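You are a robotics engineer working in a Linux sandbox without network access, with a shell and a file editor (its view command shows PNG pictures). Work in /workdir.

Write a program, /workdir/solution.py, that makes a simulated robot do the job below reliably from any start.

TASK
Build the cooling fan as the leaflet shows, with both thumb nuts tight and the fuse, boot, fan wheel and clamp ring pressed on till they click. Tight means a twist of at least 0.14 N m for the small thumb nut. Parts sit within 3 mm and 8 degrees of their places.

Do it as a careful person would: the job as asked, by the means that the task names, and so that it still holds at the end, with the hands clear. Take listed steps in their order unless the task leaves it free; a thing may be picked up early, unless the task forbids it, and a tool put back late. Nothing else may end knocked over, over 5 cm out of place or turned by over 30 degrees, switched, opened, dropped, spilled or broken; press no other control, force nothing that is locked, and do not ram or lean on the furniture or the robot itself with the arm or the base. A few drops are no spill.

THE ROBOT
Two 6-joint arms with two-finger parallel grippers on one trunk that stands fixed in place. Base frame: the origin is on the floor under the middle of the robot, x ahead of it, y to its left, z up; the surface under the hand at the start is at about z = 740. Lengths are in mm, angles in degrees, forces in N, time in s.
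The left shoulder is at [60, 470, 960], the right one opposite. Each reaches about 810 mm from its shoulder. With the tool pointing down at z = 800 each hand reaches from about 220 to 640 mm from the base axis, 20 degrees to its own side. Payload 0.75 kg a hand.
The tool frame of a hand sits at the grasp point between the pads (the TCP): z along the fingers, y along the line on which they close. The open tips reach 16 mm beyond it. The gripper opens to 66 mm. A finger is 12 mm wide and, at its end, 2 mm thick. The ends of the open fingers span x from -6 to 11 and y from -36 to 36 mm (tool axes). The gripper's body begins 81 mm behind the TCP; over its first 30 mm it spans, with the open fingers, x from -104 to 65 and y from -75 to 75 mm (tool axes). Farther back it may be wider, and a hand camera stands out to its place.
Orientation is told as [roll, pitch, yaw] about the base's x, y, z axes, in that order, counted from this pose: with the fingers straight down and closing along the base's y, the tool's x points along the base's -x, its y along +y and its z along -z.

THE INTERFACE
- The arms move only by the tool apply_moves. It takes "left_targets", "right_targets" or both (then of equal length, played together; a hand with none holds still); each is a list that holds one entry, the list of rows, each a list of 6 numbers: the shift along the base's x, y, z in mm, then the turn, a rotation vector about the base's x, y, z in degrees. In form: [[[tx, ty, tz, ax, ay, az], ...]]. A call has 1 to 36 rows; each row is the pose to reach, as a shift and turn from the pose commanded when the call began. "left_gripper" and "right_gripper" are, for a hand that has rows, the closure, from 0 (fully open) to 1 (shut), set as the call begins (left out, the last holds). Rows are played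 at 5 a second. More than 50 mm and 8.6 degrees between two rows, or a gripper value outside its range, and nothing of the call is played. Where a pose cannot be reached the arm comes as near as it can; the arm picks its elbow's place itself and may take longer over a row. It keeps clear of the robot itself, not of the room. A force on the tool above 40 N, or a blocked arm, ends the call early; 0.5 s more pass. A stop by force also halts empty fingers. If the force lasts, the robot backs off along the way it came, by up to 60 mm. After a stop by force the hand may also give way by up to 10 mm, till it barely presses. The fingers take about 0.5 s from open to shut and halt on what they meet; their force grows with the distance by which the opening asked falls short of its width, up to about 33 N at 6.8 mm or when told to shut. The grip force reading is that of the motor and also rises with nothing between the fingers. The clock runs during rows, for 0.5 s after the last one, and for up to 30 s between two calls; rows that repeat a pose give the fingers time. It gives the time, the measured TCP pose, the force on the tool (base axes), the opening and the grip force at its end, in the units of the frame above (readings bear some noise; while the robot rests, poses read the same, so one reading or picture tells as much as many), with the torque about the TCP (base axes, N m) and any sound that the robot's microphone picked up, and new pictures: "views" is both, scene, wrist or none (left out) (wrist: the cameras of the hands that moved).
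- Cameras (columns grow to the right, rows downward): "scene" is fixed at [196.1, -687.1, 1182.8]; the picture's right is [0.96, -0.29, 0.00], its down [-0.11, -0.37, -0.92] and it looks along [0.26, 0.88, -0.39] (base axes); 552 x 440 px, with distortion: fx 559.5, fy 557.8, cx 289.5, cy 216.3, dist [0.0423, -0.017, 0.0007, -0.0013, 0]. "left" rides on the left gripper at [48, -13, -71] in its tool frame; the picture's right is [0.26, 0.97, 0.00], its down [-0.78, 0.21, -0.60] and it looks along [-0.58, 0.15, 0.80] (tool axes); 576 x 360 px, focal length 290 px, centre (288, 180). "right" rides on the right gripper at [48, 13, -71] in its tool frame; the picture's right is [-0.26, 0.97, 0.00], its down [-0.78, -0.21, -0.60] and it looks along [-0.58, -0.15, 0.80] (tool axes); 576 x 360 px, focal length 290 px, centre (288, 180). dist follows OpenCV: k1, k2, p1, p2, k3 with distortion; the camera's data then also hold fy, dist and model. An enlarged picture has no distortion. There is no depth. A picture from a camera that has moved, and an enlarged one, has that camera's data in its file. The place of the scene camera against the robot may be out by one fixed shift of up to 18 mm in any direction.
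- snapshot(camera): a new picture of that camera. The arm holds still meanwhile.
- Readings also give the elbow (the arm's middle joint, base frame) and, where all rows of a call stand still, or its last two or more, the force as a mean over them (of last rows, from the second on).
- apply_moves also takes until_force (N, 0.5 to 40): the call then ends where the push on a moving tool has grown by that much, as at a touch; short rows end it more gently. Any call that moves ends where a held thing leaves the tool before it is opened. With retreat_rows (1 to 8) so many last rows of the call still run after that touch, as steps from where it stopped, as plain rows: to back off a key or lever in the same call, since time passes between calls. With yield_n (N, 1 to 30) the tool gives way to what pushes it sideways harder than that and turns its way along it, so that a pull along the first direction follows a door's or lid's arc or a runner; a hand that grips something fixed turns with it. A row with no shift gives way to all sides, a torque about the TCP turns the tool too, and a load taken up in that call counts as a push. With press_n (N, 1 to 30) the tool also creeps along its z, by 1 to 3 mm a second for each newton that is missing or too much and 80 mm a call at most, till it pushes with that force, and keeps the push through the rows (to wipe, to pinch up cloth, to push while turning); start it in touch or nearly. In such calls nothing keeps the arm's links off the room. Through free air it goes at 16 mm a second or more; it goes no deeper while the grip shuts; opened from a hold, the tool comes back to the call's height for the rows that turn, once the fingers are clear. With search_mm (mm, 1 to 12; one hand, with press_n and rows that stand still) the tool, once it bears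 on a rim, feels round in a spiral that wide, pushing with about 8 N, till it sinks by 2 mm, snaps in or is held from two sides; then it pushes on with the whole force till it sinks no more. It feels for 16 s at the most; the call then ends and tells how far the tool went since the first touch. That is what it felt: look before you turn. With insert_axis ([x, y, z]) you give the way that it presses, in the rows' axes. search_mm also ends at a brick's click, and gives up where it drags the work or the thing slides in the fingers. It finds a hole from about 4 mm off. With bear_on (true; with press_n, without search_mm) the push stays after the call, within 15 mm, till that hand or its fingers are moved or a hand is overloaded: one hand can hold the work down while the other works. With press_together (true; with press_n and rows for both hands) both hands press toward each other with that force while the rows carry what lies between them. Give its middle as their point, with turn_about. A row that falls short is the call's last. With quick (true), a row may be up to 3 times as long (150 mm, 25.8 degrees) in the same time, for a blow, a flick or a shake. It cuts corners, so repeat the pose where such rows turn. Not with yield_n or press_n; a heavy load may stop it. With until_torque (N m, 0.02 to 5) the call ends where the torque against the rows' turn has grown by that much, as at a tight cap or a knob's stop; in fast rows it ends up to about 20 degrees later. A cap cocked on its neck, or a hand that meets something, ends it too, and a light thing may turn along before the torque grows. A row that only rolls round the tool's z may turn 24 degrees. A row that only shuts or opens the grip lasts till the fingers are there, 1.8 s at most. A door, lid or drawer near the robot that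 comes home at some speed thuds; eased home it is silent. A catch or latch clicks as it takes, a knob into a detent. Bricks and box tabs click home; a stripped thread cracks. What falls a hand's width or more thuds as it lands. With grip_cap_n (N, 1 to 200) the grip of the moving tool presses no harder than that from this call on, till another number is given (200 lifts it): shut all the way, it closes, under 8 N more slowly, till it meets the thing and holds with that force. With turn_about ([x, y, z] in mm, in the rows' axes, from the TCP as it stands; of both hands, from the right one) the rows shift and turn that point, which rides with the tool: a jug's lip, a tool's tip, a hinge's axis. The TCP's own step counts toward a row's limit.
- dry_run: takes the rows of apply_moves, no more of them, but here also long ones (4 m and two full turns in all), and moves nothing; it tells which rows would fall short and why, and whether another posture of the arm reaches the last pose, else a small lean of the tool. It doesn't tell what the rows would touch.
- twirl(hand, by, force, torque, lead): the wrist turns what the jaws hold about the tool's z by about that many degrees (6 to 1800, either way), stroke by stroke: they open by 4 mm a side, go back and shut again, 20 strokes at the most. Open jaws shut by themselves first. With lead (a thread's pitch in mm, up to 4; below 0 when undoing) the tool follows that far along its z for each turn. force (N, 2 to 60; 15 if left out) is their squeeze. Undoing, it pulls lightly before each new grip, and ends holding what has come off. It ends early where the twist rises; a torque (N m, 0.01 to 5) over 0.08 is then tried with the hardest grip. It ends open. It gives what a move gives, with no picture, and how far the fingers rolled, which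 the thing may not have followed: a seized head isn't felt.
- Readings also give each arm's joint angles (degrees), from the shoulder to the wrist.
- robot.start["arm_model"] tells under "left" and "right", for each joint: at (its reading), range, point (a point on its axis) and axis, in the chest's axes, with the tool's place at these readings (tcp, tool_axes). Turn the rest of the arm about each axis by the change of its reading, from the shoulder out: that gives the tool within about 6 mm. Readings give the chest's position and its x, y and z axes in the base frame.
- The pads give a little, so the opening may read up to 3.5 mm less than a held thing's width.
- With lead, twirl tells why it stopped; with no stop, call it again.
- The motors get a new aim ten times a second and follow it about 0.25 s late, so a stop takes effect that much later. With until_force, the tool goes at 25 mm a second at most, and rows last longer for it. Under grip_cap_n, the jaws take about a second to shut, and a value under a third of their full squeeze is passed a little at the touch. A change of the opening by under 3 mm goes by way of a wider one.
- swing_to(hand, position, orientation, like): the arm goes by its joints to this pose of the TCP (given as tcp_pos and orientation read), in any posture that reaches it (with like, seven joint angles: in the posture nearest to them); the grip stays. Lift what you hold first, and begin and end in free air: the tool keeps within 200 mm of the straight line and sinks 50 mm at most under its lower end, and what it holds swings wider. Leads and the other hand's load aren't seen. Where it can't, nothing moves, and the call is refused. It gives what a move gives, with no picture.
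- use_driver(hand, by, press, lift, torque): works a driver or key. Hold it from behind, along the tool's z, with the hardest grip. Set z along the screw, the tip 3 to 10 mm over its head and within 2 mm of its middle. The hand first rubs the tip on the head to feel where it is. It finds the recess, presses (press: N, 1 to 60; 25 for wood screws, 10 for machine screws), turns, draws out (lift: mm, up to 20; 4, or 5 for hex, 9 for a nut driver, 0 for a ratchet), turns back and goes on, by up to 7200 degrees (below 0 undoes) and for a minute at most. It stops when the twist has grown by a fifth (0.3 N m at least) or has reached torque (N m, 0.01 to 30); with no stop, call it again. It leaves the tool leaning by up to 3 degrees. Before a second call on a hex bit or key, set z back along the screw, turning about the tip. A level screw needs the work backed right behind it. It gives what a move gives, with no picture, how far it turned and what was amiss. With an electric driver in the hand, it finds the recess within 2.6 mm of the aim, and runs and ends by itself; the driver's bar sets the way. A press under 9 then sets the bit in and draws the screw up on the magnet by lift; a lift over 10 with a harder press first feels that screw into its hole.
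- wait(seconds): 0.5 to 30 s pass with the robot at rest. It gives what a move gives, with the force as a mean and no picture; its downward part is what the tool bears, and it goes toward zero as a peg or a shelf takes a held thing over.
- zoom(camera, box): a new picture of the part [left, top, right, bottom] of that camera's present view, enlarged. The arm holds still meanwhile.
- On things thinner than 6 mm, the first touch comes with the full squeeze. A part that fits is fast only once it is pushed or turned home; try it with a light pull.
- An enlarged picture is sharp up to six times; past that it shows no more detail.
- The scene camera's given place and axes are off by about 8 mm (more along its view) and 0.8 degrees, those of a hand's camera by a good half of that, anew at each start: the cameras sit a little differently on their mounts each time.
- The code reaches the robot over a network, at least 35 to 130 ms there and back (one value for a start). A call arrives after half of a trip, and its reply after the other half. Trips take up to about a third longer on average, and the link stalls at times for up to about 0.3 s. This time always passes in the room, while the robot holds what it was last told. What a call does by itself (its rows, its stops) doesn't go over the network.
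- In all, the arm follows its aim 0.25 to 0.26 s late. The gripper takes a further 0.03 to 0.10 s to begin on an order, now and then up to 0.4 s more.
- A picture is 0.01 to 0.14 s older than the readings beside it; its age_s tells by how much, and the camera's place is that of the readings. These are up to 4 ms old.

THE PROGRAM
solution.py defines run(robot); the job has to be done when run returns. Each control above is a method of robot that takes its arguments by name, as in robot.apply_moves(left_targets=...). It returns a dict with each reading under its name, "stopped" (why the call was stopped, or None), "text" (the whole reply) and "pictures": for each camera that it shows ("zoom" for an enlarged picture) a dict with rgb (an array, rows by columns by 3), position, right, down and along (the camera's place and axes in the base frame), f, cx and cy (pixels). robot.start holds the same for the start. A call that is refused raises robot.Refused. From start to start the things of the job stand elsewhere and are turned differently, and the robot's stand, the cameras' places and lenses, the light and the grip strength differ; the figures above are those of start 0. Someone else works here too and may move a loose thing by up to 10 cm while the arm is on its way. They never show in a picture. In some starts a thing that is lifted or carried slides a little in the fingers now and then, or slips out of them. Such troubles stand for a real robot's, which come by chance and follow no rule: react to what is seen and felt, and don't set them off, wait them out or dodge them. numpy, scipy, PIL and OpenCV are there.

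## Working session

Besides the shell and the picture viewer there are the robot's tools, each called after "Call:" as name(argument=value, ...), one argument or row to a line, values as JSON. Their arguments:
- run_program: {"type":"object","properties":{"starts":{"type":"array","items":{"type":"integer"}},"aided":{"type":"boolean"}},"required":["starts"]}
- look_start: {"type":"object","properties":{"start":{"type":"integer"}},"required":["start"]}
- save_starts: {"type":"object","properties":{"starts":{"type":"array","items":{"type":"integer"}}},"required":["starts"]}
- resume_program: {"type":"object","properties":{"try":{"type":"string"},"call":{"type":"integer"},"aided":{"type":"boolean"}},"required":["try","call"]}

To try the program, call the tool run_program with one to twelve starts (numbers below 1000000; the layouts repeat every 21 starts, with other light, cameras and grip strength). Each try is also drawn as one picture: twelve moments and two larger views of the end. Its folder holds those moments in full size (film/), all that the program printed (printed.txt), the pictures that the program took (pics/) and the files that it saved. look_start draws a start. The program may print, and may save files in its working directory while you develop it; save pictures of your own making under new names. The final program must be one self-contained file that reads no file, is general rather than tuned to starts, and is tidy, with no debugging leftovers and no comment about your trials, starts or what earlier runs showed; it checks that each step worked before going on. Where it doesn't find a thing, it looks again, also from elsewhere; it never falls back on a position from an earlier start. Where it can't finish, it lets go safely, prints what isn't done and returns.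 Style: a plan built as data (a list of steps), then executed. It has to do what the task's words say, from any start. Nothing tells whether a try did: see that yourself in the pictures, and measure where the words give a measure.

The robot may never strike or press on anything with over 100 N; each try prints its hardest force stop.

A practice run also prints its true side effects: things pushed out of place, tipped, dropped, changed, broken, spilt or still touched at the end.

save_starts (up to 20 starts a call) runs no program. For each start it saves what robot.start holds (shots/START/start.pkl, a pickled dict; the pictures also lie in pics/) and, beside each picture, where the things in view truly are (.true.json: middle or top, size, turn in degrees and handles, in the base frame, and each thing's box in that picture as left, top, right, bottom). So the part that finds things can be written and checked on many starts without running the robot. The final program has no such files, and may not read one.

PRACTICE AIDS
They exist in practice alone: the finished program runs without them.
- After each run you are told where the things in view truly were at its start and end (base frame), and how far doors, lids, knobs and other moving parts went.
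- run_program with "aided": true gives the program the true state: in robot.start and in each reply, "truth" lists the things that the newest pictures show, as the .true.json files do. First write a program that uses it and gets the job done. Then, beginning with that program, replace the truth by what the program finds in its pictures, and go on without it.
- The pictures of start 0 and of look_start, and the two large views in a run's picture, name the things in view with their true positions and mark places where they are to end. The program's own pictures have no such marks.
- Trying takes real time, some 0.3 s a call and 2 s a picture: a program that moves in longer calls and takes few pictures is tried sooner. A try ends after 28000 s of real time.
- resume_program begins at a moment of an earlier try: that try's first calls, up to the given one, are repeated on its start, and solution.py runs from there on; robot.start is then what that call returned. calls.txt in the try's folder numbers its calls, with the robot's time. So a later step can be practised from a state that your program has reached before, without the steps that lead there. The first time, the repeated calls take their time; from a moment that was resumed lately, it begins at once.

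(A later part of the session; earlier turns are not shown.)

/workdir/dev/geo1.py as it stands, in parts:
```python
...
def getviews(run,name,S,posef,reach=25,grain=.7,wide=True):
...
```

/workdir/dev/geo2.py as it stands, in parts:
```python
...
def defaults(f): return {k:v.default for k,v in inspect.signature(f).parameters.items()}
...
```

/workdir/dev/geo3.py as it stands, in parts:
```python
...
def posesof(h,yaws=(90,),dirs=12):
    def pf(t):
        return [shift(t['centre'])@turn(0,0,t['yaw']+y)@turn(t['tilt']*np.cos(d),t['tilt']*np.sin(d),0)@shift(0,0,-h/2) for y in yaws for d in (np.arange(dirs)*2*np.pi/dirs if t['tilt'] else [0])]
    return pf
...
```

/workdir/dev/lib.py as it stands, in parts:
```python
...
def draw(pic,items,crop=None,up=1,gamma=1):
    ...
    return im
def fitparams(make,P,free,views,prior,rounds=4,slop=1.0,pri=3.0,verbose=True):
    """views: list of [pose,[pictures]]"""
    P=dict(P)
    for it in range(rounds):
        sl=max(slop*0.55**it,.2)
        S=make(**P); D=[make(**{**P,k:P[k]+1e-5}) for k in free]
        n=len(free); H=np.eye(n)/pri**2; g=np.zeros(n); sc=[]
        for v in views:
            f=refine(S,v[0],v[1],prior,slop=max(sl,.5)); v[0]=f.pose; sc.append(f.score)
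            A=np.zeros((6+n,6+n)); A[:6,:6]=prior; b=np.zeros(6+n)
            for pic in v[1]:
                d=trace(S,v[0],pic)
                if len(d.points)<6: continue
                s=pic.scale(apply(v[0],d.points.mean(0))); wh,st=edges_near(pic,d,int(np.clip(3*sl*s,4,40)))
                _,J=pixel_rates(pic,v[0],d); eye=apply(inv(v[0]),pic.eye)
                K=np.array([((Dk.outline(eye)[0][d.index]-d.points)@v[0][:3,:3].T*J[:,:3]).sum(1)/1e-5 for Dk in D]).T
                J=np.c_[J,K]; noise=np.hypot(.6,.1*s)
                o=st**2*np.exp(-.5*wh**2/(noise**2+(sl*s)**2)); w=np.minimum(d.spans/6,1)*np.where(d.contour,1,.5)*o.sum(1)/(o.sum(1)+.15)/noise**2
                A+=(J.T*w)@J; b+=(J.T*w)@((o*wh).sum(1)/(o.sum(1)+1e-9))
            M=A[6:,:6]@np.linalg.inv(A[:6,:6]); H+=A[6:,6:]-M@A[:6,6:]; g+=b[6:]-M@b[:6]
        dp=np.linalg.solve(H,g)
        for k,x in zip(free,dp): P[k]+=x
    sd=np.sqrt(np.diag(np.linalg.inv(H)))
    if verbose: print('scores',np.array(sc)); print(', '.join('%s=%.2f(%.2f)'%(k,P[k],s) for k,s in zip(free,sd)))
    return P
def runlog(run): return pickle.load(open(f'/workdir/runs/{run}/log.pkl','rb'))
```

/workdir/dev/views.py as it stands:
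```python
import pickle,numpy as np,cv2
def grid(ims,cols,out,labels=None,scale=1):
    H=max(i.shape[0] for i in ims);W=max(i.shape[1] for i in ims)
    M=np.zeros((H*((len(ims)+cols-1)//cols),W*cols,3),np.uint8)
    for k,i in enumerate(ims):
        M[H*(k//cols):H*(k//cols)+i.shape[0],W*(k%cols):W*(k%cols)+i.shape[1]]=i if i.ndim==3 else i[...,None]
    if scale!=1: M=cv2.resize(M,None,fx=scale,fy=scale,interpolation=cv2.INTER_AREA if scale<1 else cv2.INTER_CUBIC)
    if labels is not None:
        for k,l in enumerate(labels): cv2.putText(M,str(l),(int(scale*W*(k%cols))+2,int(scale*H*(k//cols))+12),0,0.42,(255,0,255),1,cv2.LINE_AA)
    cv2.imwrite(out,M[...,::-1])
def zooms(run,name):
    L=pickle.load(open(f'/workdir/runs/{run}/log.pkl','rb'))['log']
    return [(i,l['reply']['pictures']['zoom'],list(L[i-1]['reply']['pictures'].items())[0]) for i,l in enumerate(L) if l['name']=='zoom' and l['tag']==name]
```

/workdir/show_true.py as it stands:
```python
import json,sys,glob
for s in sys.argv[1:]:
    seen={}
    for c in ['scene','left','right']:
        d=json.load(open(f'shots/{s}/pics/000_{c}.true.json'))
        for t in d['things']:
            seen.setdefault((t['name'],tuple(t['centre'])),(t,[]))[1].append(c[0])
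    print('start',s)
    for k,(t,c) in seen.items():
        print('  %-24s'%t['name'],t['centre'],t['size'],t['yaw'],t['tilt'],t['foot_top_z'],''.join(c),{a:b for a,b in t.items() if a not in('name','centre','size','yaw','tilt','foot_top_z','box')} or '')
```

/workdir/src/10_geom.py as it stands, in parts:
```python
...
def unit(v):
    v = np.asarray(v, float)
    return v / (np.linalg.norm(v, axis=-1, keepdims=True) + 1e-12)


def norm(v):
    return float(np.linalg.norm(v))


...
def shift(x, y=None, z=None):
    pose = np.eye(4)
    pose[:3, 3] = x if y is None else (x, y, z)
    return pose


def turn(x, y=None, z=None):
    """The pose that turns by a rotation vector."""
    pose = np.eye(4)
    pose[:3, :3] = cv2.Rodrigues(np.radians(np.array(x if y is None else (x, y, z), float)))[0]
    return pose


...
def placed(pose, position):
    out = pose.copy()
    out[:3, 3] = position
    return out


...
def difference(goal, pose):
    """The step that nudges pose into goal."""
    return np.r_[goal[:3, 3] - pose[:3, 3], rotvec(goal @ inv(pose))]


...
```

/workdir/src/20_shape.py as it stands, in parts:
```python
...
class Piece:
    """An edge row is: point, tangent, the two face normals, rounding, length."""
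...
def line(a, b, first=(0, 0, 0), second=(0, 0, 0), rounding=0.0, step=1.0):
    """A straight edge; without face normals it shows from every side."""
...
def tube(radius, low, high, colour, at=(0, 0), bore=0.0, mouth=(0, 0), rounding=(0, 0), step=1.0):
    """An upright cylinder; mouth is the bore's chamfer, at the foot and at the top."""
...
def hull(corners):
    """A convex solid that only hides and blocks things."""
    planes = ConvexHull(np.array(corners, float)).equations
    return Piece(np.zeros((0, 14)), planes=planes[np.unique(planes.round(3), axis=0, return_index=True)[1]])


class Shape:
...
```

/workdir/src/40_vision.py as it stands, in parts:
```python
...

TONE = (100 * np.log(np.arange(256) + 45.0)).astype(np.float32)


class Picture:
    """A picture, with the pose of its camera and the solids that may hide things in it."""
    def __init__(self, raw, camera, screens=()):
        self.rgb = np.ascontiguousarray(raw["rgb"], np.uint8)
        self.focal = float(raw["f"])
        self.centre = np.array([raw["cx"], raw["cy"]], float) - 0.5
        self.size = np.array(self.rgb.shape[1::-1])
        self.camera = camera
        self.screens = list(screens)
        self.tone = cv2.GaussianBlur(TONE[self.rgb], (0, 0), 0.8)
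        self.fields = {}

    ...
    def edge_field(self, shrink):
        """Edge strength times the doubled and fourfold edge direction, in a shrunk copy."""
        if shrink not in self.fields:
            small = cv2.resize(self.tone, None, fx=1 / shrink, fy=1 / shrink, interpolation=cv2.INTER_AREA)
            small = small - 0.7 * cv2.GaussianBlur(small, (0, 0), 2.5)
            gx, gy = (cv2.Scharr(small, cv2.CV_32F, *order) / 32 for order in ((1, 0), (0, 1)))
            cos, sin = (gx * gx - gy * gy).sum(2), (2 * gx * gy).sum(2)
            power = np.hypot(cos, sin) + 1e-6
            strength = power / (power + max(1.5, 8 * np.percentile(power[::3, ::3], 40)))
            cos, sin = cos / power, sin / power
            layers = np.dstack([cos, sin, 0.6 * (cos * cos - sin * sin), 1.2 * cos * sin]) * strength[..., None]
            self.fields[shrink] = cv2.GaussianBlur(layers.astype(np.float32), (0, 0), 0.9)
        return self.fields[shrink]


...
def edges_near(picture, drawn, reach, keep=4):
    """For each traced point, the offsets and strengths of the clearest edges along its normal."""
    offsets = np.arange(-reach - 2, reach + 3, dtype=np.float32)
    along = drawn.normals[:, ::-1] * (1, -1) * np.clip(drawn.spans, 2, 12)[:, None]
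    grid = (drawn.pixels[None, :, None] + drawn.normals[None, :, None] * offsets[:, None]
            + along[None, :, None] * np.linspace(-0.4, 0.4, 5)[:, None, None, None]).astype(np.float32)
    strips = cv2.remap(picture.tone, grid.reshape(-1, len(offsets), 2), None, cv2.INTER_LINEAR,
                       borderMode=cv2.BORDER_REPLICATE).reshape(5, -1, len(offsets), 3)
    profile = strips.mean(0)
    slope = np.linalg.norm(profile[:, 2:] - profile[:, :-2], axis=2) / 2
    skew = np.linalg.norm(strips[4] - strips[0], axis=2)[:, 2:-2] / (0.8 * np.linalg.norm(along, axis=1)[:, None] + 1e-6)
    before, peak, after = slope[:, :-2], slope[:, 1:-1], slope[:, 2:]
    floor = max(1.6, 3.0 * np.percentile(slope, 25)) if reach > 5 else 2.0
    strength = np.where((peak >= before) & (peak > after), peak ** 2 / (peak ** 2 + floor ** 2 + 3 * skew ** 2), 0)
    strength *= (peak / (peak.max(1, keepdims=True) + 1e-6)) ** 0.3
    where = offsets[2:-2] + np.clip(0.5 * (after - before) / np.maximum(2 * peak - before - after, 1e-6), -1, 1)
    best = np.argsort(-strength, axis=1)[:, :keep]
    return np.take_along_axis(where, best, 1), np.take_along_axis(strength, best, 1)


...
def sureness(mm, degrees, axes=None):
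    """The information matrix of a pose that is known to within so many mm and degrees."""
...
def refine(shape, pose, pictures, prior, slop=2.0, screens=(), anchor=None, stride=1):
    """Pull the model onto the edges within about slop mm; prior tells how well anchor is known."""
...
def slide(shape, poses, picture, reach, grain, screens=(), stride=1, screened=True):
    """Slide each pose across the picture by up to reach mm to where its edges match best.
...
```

View /tmp/b.png

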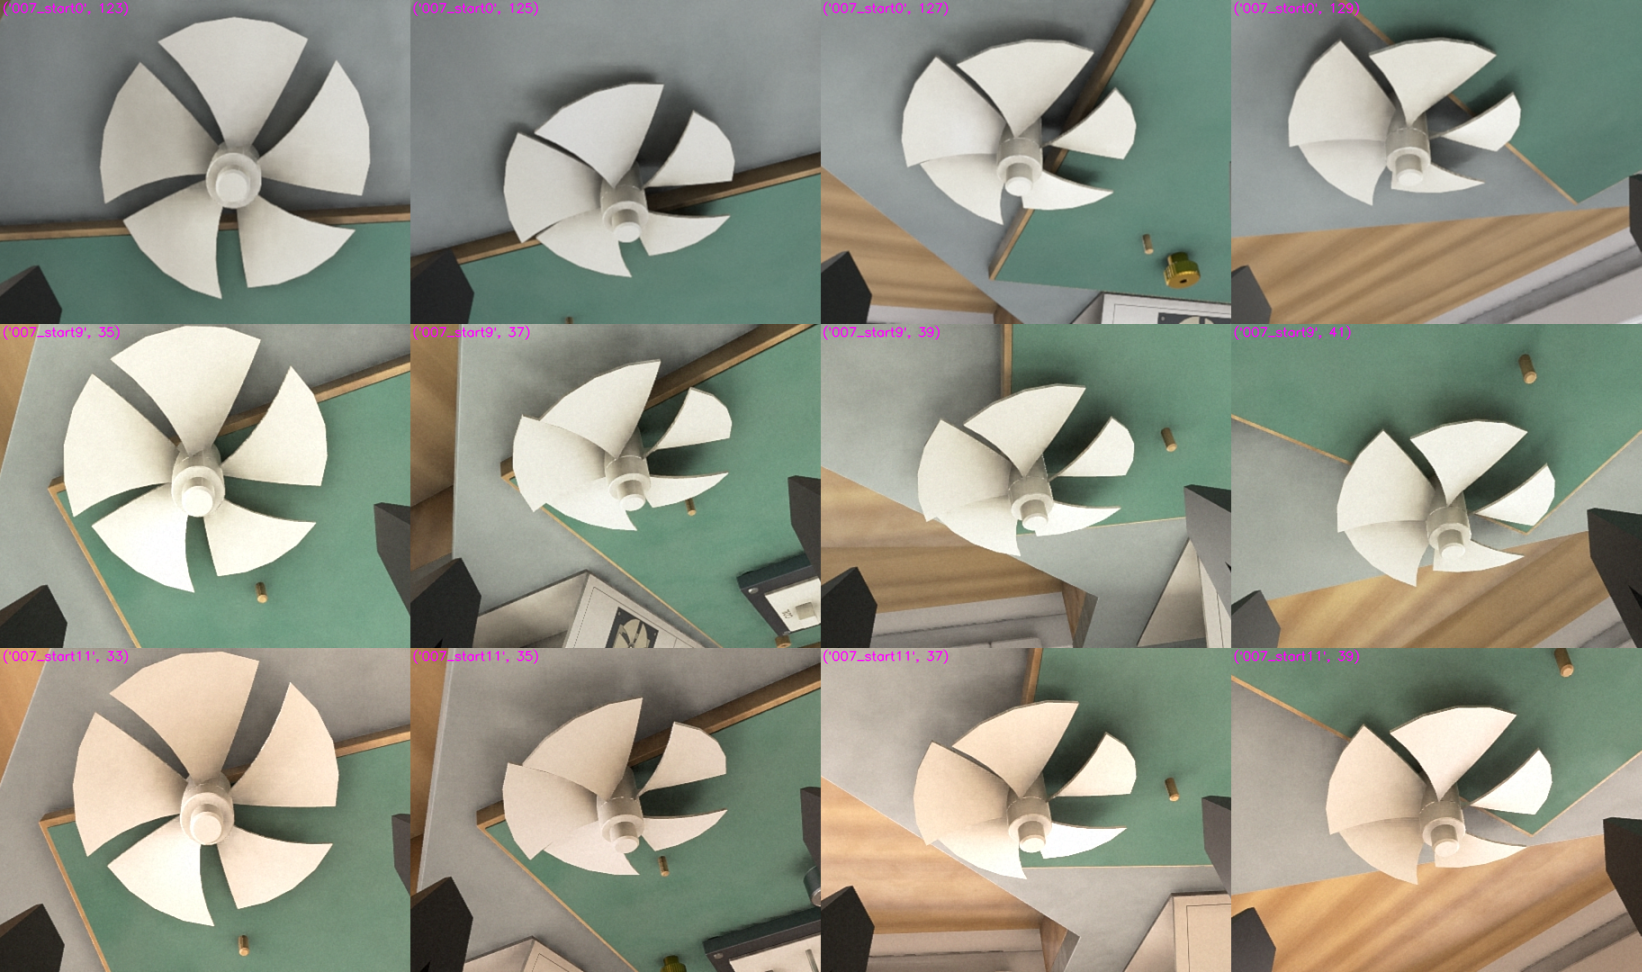

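```bash
cd /workdir && python - <<'EOF'
import re
p='src/40_vision.py'; s=open(p).read()
s=s.replace('''TONE = (100 * np.log(np.arange(256) + 45.0)).astype(np.float32)

''','''BLACK_LEVEL = 45.0

''')
s=s.replace("self.tone = cv2.GaussianBlur(TONE[self.rgb], (0, 0), 0.8)","self.smooth = cv2.GaussianBlur(self.rgb.astype(np.float32), (0, 0), 0.8)")
s=s.replace('''            small = cv2.resize(self.tone, None, fx=1 / shrink, fy=1 / shrink, interpolation=cv2.INTER_AREA)
''','''            small = cv2.resize(self.smooth, None, fx=1 / shrink, fy=1 / shrink, interpolation=cv2.INTER_AREA)
            small = 100 * np.log(small + BLACK_LEVEL)
''')
s=s.replace("cv2.remap(picture.tone,","cv2.remap(picture.smooth,")
old=s[s.index("    slope = np.linalg.norm(profile"):s.index("    where = offsets[2:-2]")]
new='''    slope = np.linalg.norm(profile[:, 2:] - profile[:, :-2], axis=2) / 2
    before, peak, after = slope[:, :-2], slope[:, 1:-1], slope[:, 2:]
    gain = 100 / (profile[:, 2:-2].mean(2) + BLACK_LEVEL)
    contrast = peak * gain
    skew = gain * np.linalg.norm(strips[4] - strips[0], axis=2)[:, 2:-2] / (0.8 * np.linalg.norm(along, axis=1)[:, None] + 1e-6)
    floor = max(1.6, 3.0 * np.percentile(contrast, 25)) if reach > 5 else 2.0
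    strength = np.where((peak >= before) & (peak > after), contrast ** 2 / (contrast ** 2 + floor ** 2 + 3 * skew ** 2), 0)
    strength *= (contrast / (contrast.max(1, keepdims=True) + 1e-6)) ** 0.3
'''
s=s.replace(old,new)
open(p,'w').write(s)
EOF
cd dev && cat > geo4.py <<'EOF'
from geo3 import *
def wheel(R=52,hr=9,hh=32,sr=5.3,top=41,a0=-25,a1=-30,am=0,b0=25,b1=28,bm=0,za0=20,za1=16,zam=0,zb0=1,zb1=2,zbm=0,zrm=0):
    t=np.linspace(0,1,15); r=hr+(R-hr)*t; w=4*t*(1-t)
    cyl=lambda r,a,z:np.c_[r*np.cos(np.radians(a)),r*np.sin(np.radians(a)),z]
    E=[]
    for k in range(5):
        for c in (cyl(r,72*k+a0+(a1-a0)*t+am*w,za0+(za1-za0)*t+zam*w),cyl(r,72*k+b0+(b1-b0)*t+bm*w,zb0+(zb1-zb0)*t+zbm*w),cyl(R,72*k+a1+(b1-a1)*t,za1+(zb1-za1)*t+zrm*w)):
            E+=[line(p,q,step=9) for p,q in zip(c,c[1:])]
    return Shape(Piece(np.vstack(E)),tube(hr,0,hh,'cream',rounding=(0,.4)),tube(sr,hh-1,top,'cream',rounding=(0,.8)))
if __name__=='__main__':
  for sg in(1,-1):
    P=defaults(wheel)
    if sg<0: P.update(za0=1,za1=2,zb0=20,zb1=16)
    V=[]
    for r in ['0','9','11','1']: V+=getviews('007_start'+r,'fan wheel',wheel(**P),posesof(41,yaws=range(0,72,8),dirs=6),wide=False,grain=1.3)
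    P=fitparams(wheel,P,[k for k in P if k not in ('R','top','a1')],V,sureness(20,10),rounds=8,slop=5,pri=10,verbose=False)
    P=fitparams(wheel,P,[k for k in P if k not in ('R','top','a1')],V,sureness(20,10),rounds=6,slop=3,pri=10)
    S=wheel(**P)
    grid([draw(v[1][0],[(S,v[0])],crop=(360,360)) for v in V[::2]],5,f'/tmp/a{sg}.png',scale=.9)
EOF
time python geo4.py
```

```text
scores [0.74 0.56 0.53 0.36 0.57 0.68 0.49 0.51 0.55 0.7  0.5  0.54 0.54 0.71 0.75 0.69 0.24 0.54 0.53 0.71]
hr=9.81(0.01), hh=26.93(0.11), sr=5.84(0.02), a0=-34.55(0.10), am=0.00(0.07), b0=37.38(0.12), b1=42.01(0.05), bm=0.03(0.07), za0=3.14(0.11), za1=2.67(0.09), zam=0.53(0.06), zb0=3.49(0.11), zb1=3.52(0.09), zbm=-0.25(0.07), zrm=6.28(0.06)
scores [0.81 0.71 0.68 0.66 0.75 0.78 0.61 0.66 0.69 0.78 0.61 0.67 0.7  0.79 0.79 0.78 0.62 0.69 0.69 0.77]
hr=8.81(0.02), hh=30.04(0.11), sr=5.63(0.03), a0=-34.81(0.11), am=0.12(0.07), b0=13.90(0.11), b1=30.09(0.05), bm=-0.23(0.07), za0=3.17(0.11), za1=3.10(0.08), zam=0.01(0.06), zb0=15.10(0.10), zb1=15.19(0.08), zbm=-0.29(0.05), zrm=-0.00(0.04)
real	0m26.430s
user	0m26.235s
sys	0m0.491s
```

```bash
cd /workdir/dev
python - <<'EOF'
from lib import *
L=runlog('005_start0')['log']
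ims=[];lab=[]
for i,l in enumerate(L):
    for k,p in l['reply'].get('pictures',{}).items():
        print(i,l['name'],l['tag'],k,l['last']['left_gripper_width'],l['last']['right_gripper_width'])
L=runlog('008_start0')['log']
print([(i,l['tag']) for i,l in enumerate(L) if l['tag'] in('gripper','gz')])
EOF
```

```text
1 apply_moves None left 65.9 65.9
2 apply_moves None left 65.9 65.9
3 apply_moves None left 65.9 65.9
4 apply_moves None left 65.9 65.9
5 apply_moves None left 65.9 65.9
6 apply_moves None left 65.9 65.9
7 apply_moves None left 65.9 65.9
8 apply_moves None left 16.2 65.9
9 apply_moves None scene 0.0 65.9
9 apply_moves None left 0.0 65.9
[(58, 'gripper'), (59, 'gz'), (60, 'gz'), (62, 'gripper'), (63, 'gz'), (64, 'gz'), (66, 'gripper'), (67, 'gz'), (68, 'gz'), (70, 'gripper'), (71, 'gz'), (72, 'gz')]
```

```bash
cd /workdir/dev && python - <<'EOF'
from lib import *
L=runlog('005_start0')['log']
g=lambda im:(255*(im/255.)**.55).astype(np.uint8)
ims=[g(L[i]['reply']['pictures']['left']['rgb']) for i in (7,8,9)]
L=runlog('008_start0')['log']
ims+=[g(L[i]['reply']['pictures']['zoom']['rgb']) for i in (59,63,67,60,64,71)]
grid(ims,3,'/tmp/a.png')
EOF
```

```text
(no output)
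```

View /tmp/a.png

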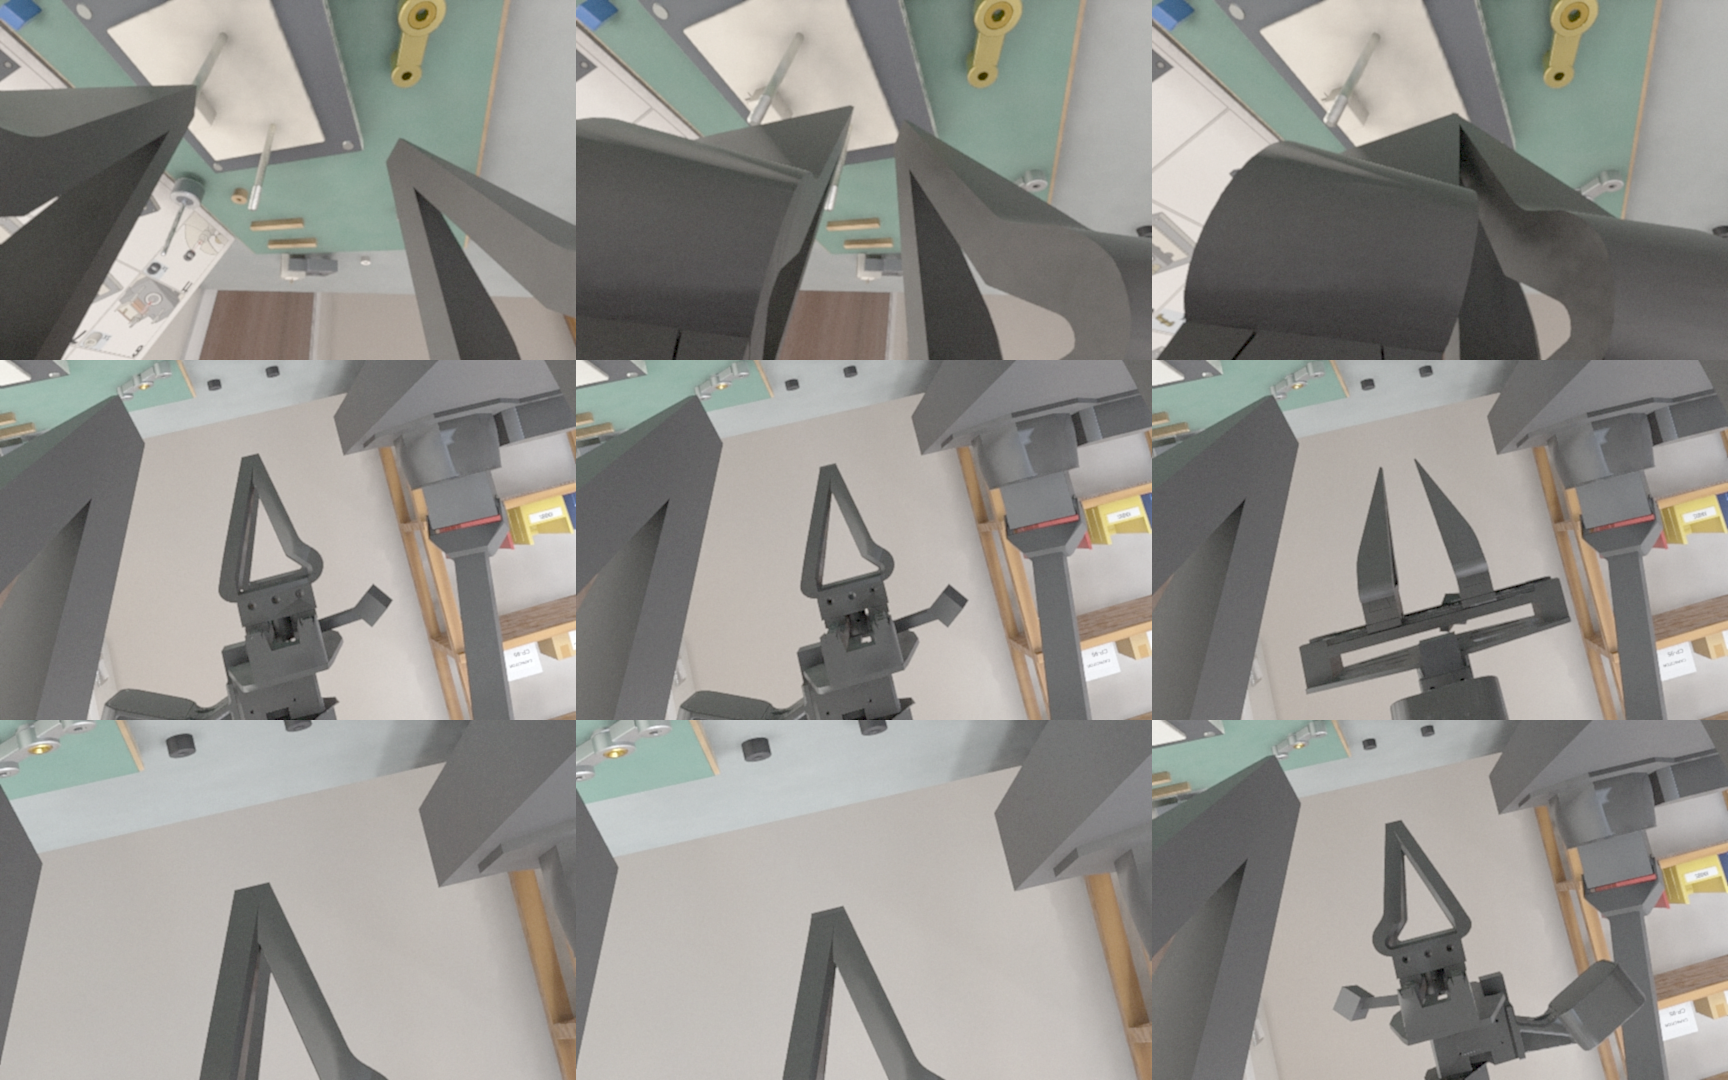

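```bash
cd /workdir/dev && cat > geo5.py <<'EOF'
from geo3 import *
from kin import rpy2R
MOUNT={h:placed(turn(0,0,a)@turn(36.63,0,0)@turn(0,0,180),(48,y,-71)) for h,a,y in(('left',-104.8,-13),('right',-75.2,13))}
def fingers(w=65.9,zt=15.5,xa=-2,xb=7,ka=.27,kb=.27,ki=.087,ko=.45,t=1,y0=0,hx=2.5,hd=10,ha=.2,hb=.2,D=45,sk=0,so=0):
    P=[]
    for s in(-1,1):
        sec=lambda d:np.array([[x,s*(w/2+y0+y),zt-d] for x,y in((xa-ka*d,ki*d),(xb+kb*d,ki*d),(xb+(kb+sk)*d,t+ko*d),(xa-(ka+so)*d,t+ko*d))])
        A,B=sec(0),sec(D); mid=np.vstack([A,B]).mean(0)
        N=[unit(np.cross(B[i]-A[i],B[(i+1)%4]-A[i])) for i in range(4)]; N=[n*np.sign(n@(B[i]-mid)) for i,n in enumerate(N)]
        h=hull(np.vstack([A,B])); h.slack=.4
        h.edges=np.vstack([line(A[i],B[i],N[i-1],N[i],step=norm(A[i]-B[i])/30) for i in range(4)]+[line(A[i],A[i+1],N[i],UP,step=norm(A[i]-A[i+1])/8) for i in (0,2)]
          +[line(a:=np.array([hx,s*(w/2+y0+ki*hd),zt-hd]),b:=a+np.array([k,s*ki,-1])*25,N[0],unit(N[0]+[.01,0,0]),step=norm(a-b)/16) for k in(-ha,hb)])
        h.skin=np.c_[A,A*0+UP]
        P.append(h)
    return Shape(*P)
if __name__=='__main__':
    V=[]
    for s in range(40):
        st=pickle.load(open(f'/workdir/shots/{s}/start.pkl','rb'))
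        for h in MOUNT:
            pic=Picture(st['pictures'][h],MOUNT[h]); V.append([np.eye(4),[pic]])
    P=defaults(fingers); S=fingers()
    for v in V: v[0]=refine(S,slide(S,[shift(0,0,5)],v[1][0],9,.8)[0][1],v[1],sureness(4,.5),anchor=np.eye(4),slop=2).pose
    grid([draw(v[1][0],[(S,v[0])],gamma=.55) for v in V[:6]],3,'/tmp/a.png')
EOF
python geo5.py
```

```text
(no output)
```

View /tmp/a.png

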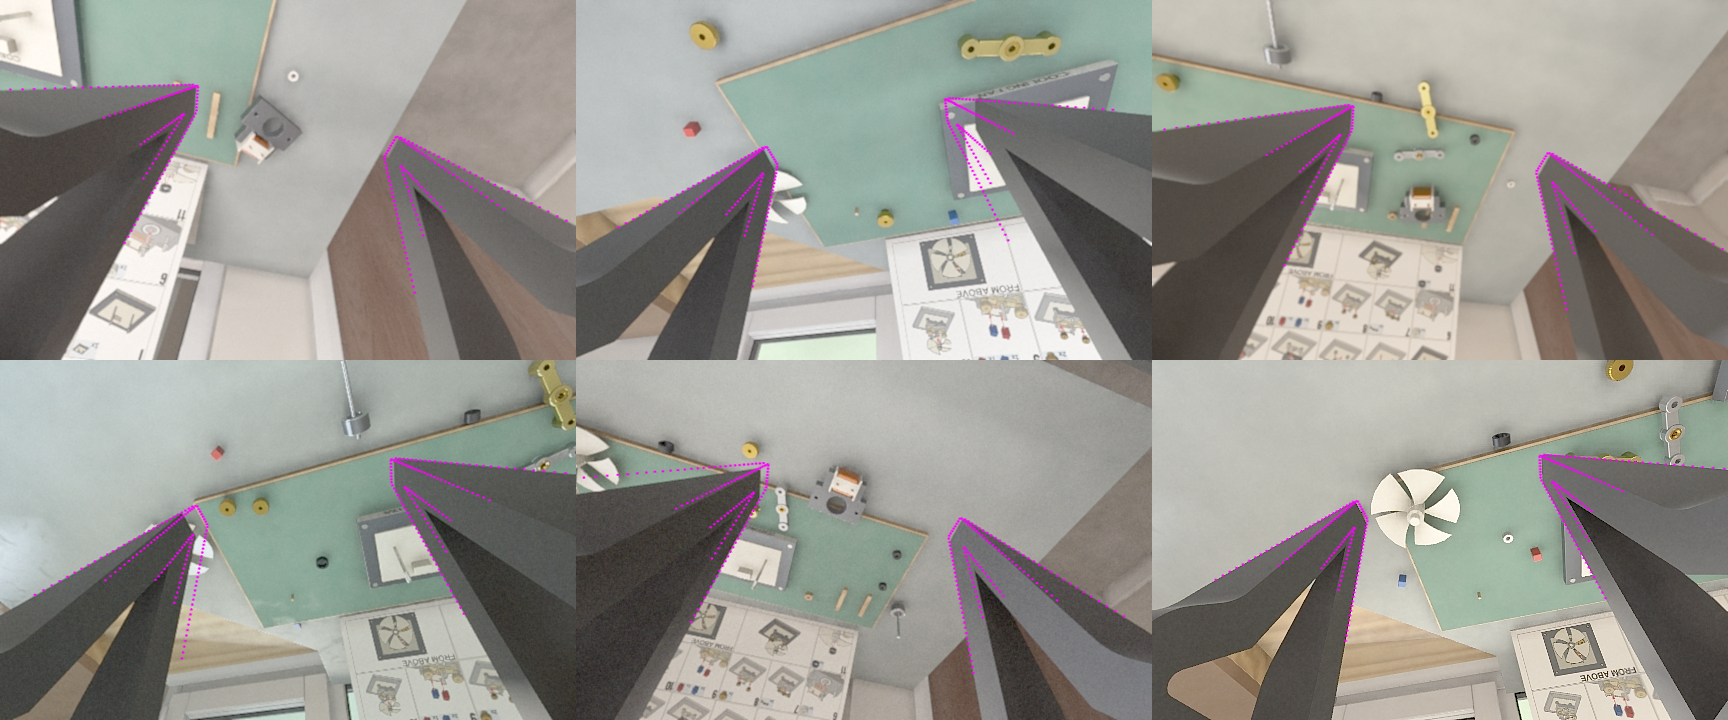

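```bash
cd /workdir/dev && python - <<'EOF'
s=open('lib.py').read()
s=s.replace("verbose=True):\n    \"\"\"views","verbose=True,anchored=False):\n    \"\"\"views").replace("slop=max(sl,.5)); v[0]","slop=max(sl,.5),anchor=v[2] if anchored else None); v[0]").replace("b=np.zeros(6+n)\n","b=np.zeros(6+n)\n            if anchored: b[:6]=prior@difference(v[2],v[0])\n")
open('lib.py','w').write(s)
EOF
time python - <<'EOF'
from geo5 import *
V=[]
for s in range(40):
    st=pickle.load(open(f'/workdir/shots/{s}/start.pkl','rb'))
    for h in MOUNT:
        pic=Picture(st['pictures'][h],MOUNT[h]); V.append([np.eye(4),[pic],np.eye(4)])
P=defaults(fingers); P.update(hd=18,ha=.27,hb=.27); 
for it in range(2):
  S=fingers(**P)
  for v in V:
    r=slide(S,[shift(v[1][0].camera[:3,2]*d) for d in range(-18,19,3)],v[1][0],10,.8)
    v[0]=max([refine(S,p,v[1],sureness(4,.3),anchor=np.eye(4),slop=1.5) for m,p in r[:2]],key=lambda f:f.score).pose
  P=fitparams(fingers,P,[k for k in P if k not in('w','D','y0','so')],V,sureness(4,.3),rounds=4,slop=1.2,anchored=True)
D=np.array([difference(v[0],np.eye(4)) for v in V])
for k in (0,1): print(D[k::2].mean(0),D[k::2].std(0),(D[k::2,:3]@V[k][1][0].camera[:3,:3]).std(0), np.abs(D[k::2,:3]@V[k][1][0].camera[:3,:3]).max(0))
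S=fingers(**P)
grid([draw(v[1][0],[(S,v[0])],gamma=.55) for v in V[:6]],3,'/tmp/a.png')
print(set(round(v[1][0].focal,1) for v in V), set(tuple(v[1][0].centre) for v in V))
EOF
```

```text
scores [0.81 0.83 0.79 0.84 0.85 0.83 0.82 0.88 0.81 0.82 0.86 0.86 0.78 0.84 0.86 0.8  0.87 0.86 0.8  0.85 0.82 0.84 0.82 0.86 0.86 0.86 0.82 0.83 0.87 0.83 0.85 0.84 0.79 0.84 0.85 0.86 0.82 0.84 0.78
 0.85 0.82 0.83 0.82 0.84 0.82 0.87 0.83 0.7  0.84 0.87 0.86 0.81 0.87 0.84 0.83 0.82 0.85 0.86 0.86 0.87 0.83 0.85 0.83 0.87 0.84 0.79 0.87 0.86 0.82 0.86 0.8  0.84 0.86 0.83 0.82 0.85 0.82 0.86
 0.86 0.84]
zt=9.93(0.45), xa=-2.47(0.43), xb=9.92(0.43), ka=0.33(0.00), kb=0.20(0.00), ki=0.08(0.00), ko=0.38(0.00), t=3.03(0.05), hx=3.08(0.43), hd=13.23(0.08), ha=0.33(0.00), hb=0.21(0.00), sk=0.01(0.00)
scores [0.86 0.89 0.86 0.89 0.9  0.89 0.88 0.94 0.85 0.86 0.9  0.91 0.83 0.9  0.9  0.85 0.93 0.92 0.87 0.89 0.87 0.91 0.88 0.92 0.9  0.92 0.86 0.87 0.93 0.89 0.9  0.9  0.86 0.89 0.92 0.92 0.88 0.9  0.82
 0.9  0.87 0.88 0.87 0.9  0.88 0.92 0.9  0.83 0.89 0.93 0.9  0.89 0.92 0.91 0.87 0.87 0.91 0.92 0.93 0.93 0.89 0.9  0.88 0.92 0.88 0.86 0.92 0.92 0.88 0.91 0.86 0.91 0.9  0.89 0.89 0.91 0.87 0.93
 0.92 0.89]
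zt=15.76(0.44), xa=-1.53(0.43), xb=8.52(0.43), ka=0.33(0.00), kb=0.20(0.00), ki=0.08(0.00), ko=0.40(0.00), t=1.21(0.06), hx=2.50(0.43), hd=18.15(0.07), ha=0.33(0.00), hb=0.21(0.00), sk=0.01(0.00)
[-0.35 -0.8   0.27 -0.27 -0.08  0.01] [4.46 3.1  5.14 0.27 0.22 0.21] [3.05 3.07 6.1 ] [ 8.2   5.99 13.83]
[ 0.32  0.8  -0.31  0.26 -0.02 -0.04] [3.45 2.68 4.58 0.26 0.22 0.25] [2.55 2.5  5.23] [ 6.31  5.13 13.6 ]
{289.5} {(np.float64(287.5), np.float64(179.5))}
real	0m30.212s
user	0m29.414s
sys	0m0.578s
```

View /tmp/a.png

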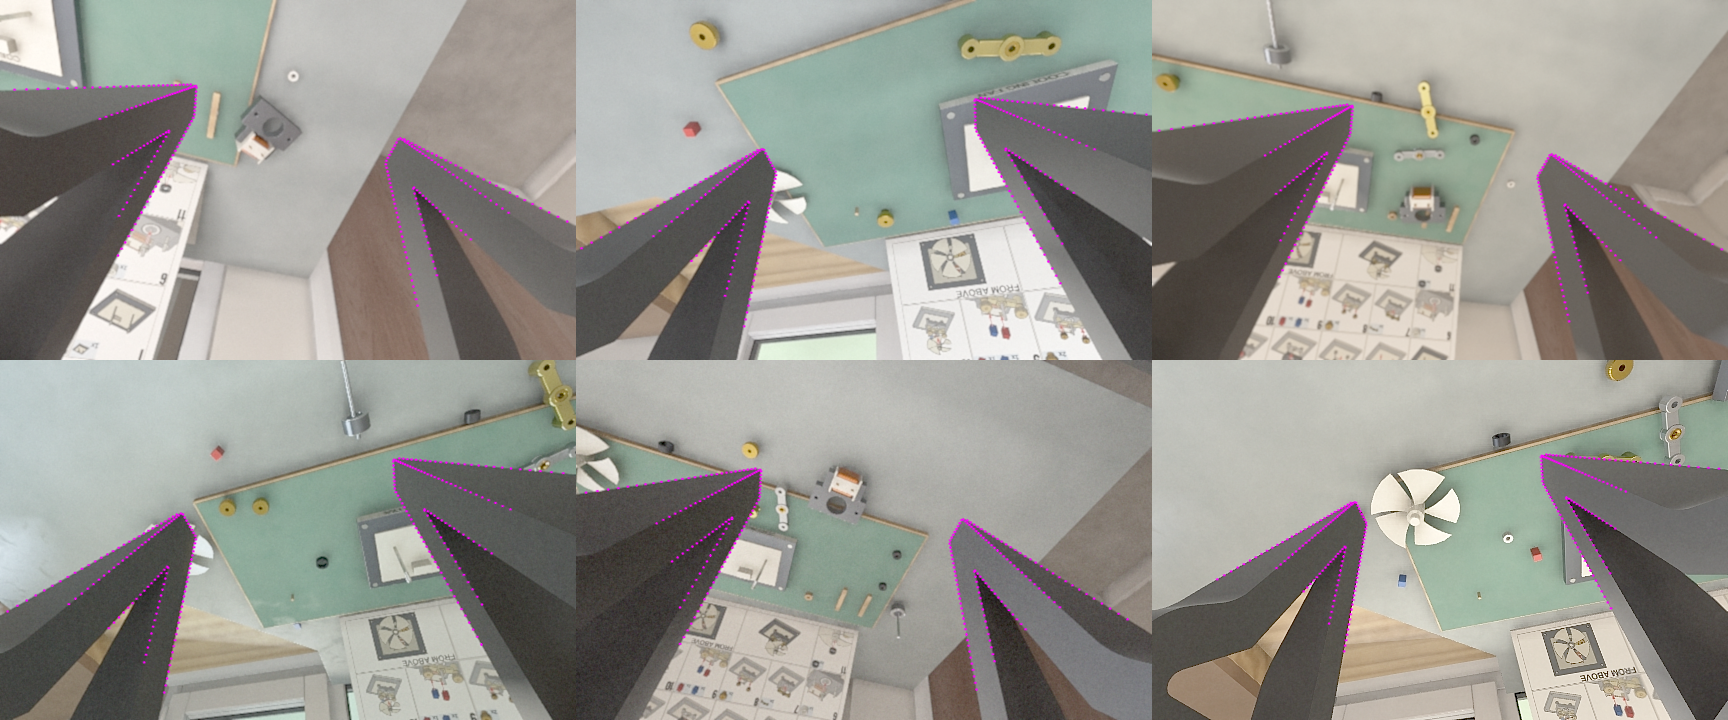

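```bash
cd /workdir/dev
python - <<'EOF'
import json,glob,numpy as np
for s in range(21):
    T={}
    for f in glob.glob(f'/workdir/shots/{s}/pics/*.true.json'):
        d=json.load(open(f)); d=d if isinstance(d,list) else d.get('things',d)
        for t in d: T[t['name']]=t
    c=T['fan bracket']['centre']; 
    print(s,c[:2],'L %.0f R %.0f'%(np.hypot(c[0]-60,c[1]-470),np.hypot(c[0]-60,c[1]+470)),'leaf',T['fan leaflet']['centre'][:2],T['fan leaflet']['yaw'],{k[:9]:(T[k]['centre'][:2],T[k]['yaw']) for k in('motor stator',) if k in T})
EOF
```

```text
0 [512.0, 110.0] L 578 R 735 leaf [753.0, 138.0] -90.0 {'motor sta': ([570.0, 418.0], -119.0)}Traceback (most recent call last):
  File "<stdin>", line 8, in <module>
KeyError: 'fan leaflet'
```

```bash
cd /workdir/dev && python - <<'EOF'
from lib import *
ims=[];lab=[]
for r,n in [('007_start1','blue terminal boot')]:
    for i,z,w in zooms(r,n): ims.append(z['rgb']); ims.append(w[1]['rgb'])
for s in (14,15):
    st=pickle.load(open(f'/workdir/shots/{s}/start.pkl','rb')); ims.append(st['pictures']['scene']['rgb'])
grid(ims,2,'/tmp/a.png')
EOF
cd ..; python show_true.py 14 15 | grep -i -E "boot|fuse|start"
```

```text
start 14
  red thermal fuse         [459.0, -299.0, 748.0] [11.0, 11.0, 17.0] 63.0 0 [740.0, 757.0] slr 
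  blue terminal boot       [474.0, -293.0, 745.0] [11.0, 11.0, 17.0] -4.0 90 [740.0, 751.0] slr 
start 15
  red thermal fuse         [356.0, -204.0, 745.0] [11.0, 11.0, 17.0] 1.0 90 [740.0, 751.0] slr 
  blue terminal boot       [479.0, -325.0, 748.0] [11.0, 11.0, 17.0] 26.0 0 [740.0, 757.0] slr 
```

View /tmp/a.png

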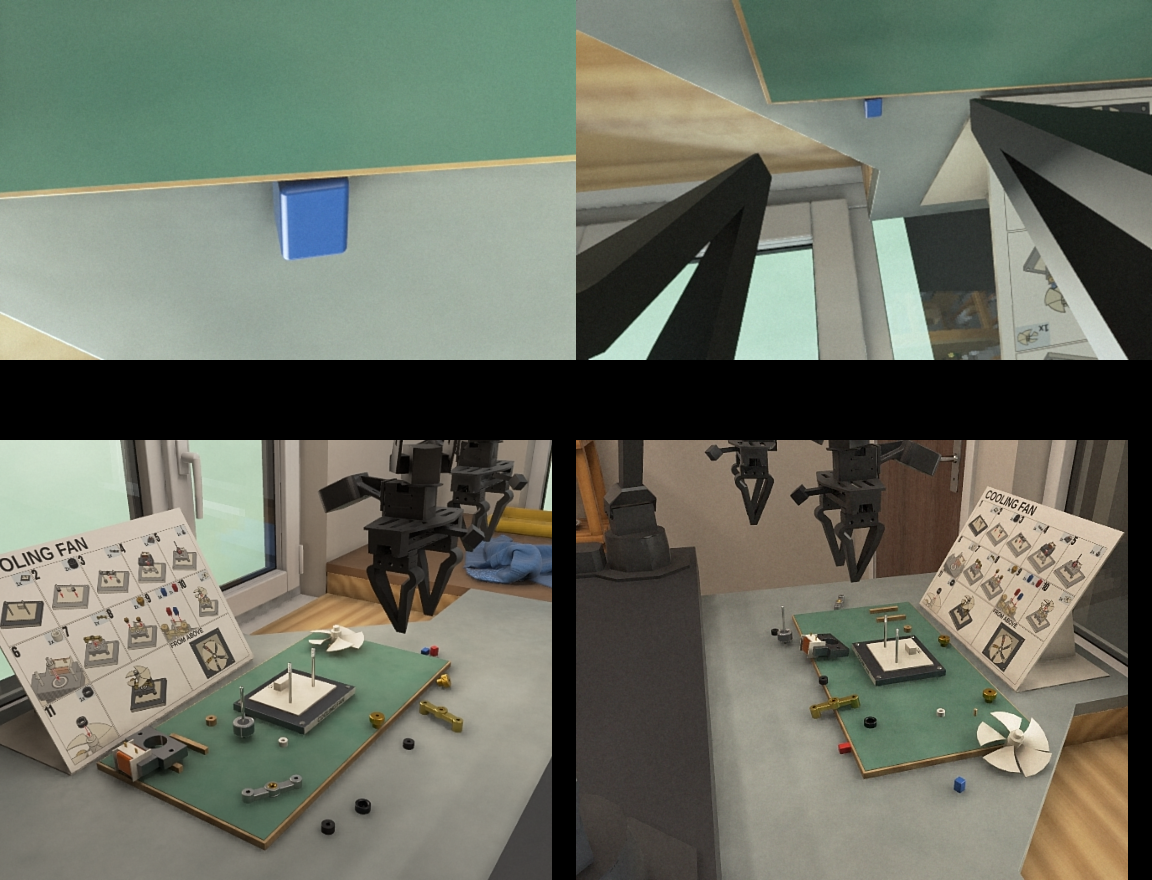

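```bash
cd /workdir/dev && cat >> lib.py <<'EOF'
import json
def truths(s):
    out=[]
    for k in range(s%21,40,21):
      for f in glob.glob(f'/workdir/shots/{k}/pics/*.true.json'):
        d=json.load(open(f)); d=d if isinstance(d,list) else d.get('things',d)
        for t in d:
            if not any(o['name']==t['name'] and norm(np.subtract(o['centre'],t['centre']))<8 for o in out): out.append(t)
    return out
EOF
python - <<'EOF'
from lib import *
for s in range(21):
    L=truths(s); T={t['name']:t for t in L}
    c=T['fan bracket']['centre']; 
    print(s,len(L),c[:2],'L %.0f R %.0f'%(np.hypot(c[0]-60,c[1]-470),np.hypot(c[0]-60,c[1]+470)),*['%s %d,%d y%d t%d'%(k[:9],*T[k]['centre'][:2],T[k]['yaw'],T[k]['tilt']) for k in('motor stator','fan leaflet') if k in T])
EOF
```

```text
0 16 [512.0, 110.0] L 578 R 735 motor sta 570,418 y-119 t15 fan leafl 753,138 y-90 t0
1 15 [562.0, -40.0] L 716 R 661 motor sta 583,131 y104 t2
2 15 [612.0, -40.0] L 752 R 700 motor sta 434,81 y85 t3
3 15 [562.0, 160.0] L 590 R 806 motor sta 383,301 y-13 t5
4 15 [512.0, 60.0] L 610 R 697 motor sta 310,250 y16 t11
5 15 [562.0, 10.0] L 681 R 695 motor sta 622,220 y-90 t0
6 16 [512.0, 60.0] L 610 R 697 motor sta 395,370 y-101 t5 fan leafl 760,147 y-91 t0
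7 15 [562.0, 10.0] L 681 R 695 motor sta 399,78 y74 t4
8 15 [512.0, 10.0] L 645 R 659 motor sta 489,211 y-122 t11
9 15 [562.0, -40.0] L 716 R 661 motor sta 371,245 y-18 t11
10 16 [512.0, 10.0] L 645 R 659 motor sta 474,215 y-89 t11 fan leafl 765,150 y-90 t0
11 15 [512.0, 10.0] L 645 R 659 motor sta 339,230 y86 t4
12 16 [512.0, 60.0] L 610 R 697 motor sta 488,361 y90 t6 fan leafl 767,122 y-86 t0
13 15 [512.0, 60.0] L 610 R 697 motor sta 595,359 y-11 t4
14 15 [562.0, 10.0] L 681 R 695 motor sta 635,255 y-5 t1
15 15 [512.0, 10.0] L 645 R 659 motor sta 390,89 y103 t11
16 15 [562.0, 110.0] L 618 R 767 motor sta 646,398 y-90 t30
17 15 [512.0, 110.0] L 578 R 735 motor sta 587,280 y-155 t1
18 15 [612.0, 110.0] L 659 R 801 motor sta 415,219 y-83 t11
19 15 [562.0, 60.0] L 648 R 730 motor sta 512,363 y-45 t4
20 15 [562.0, -40.0] L 716 R 661 motor sta 374,270 y-112 t11
```

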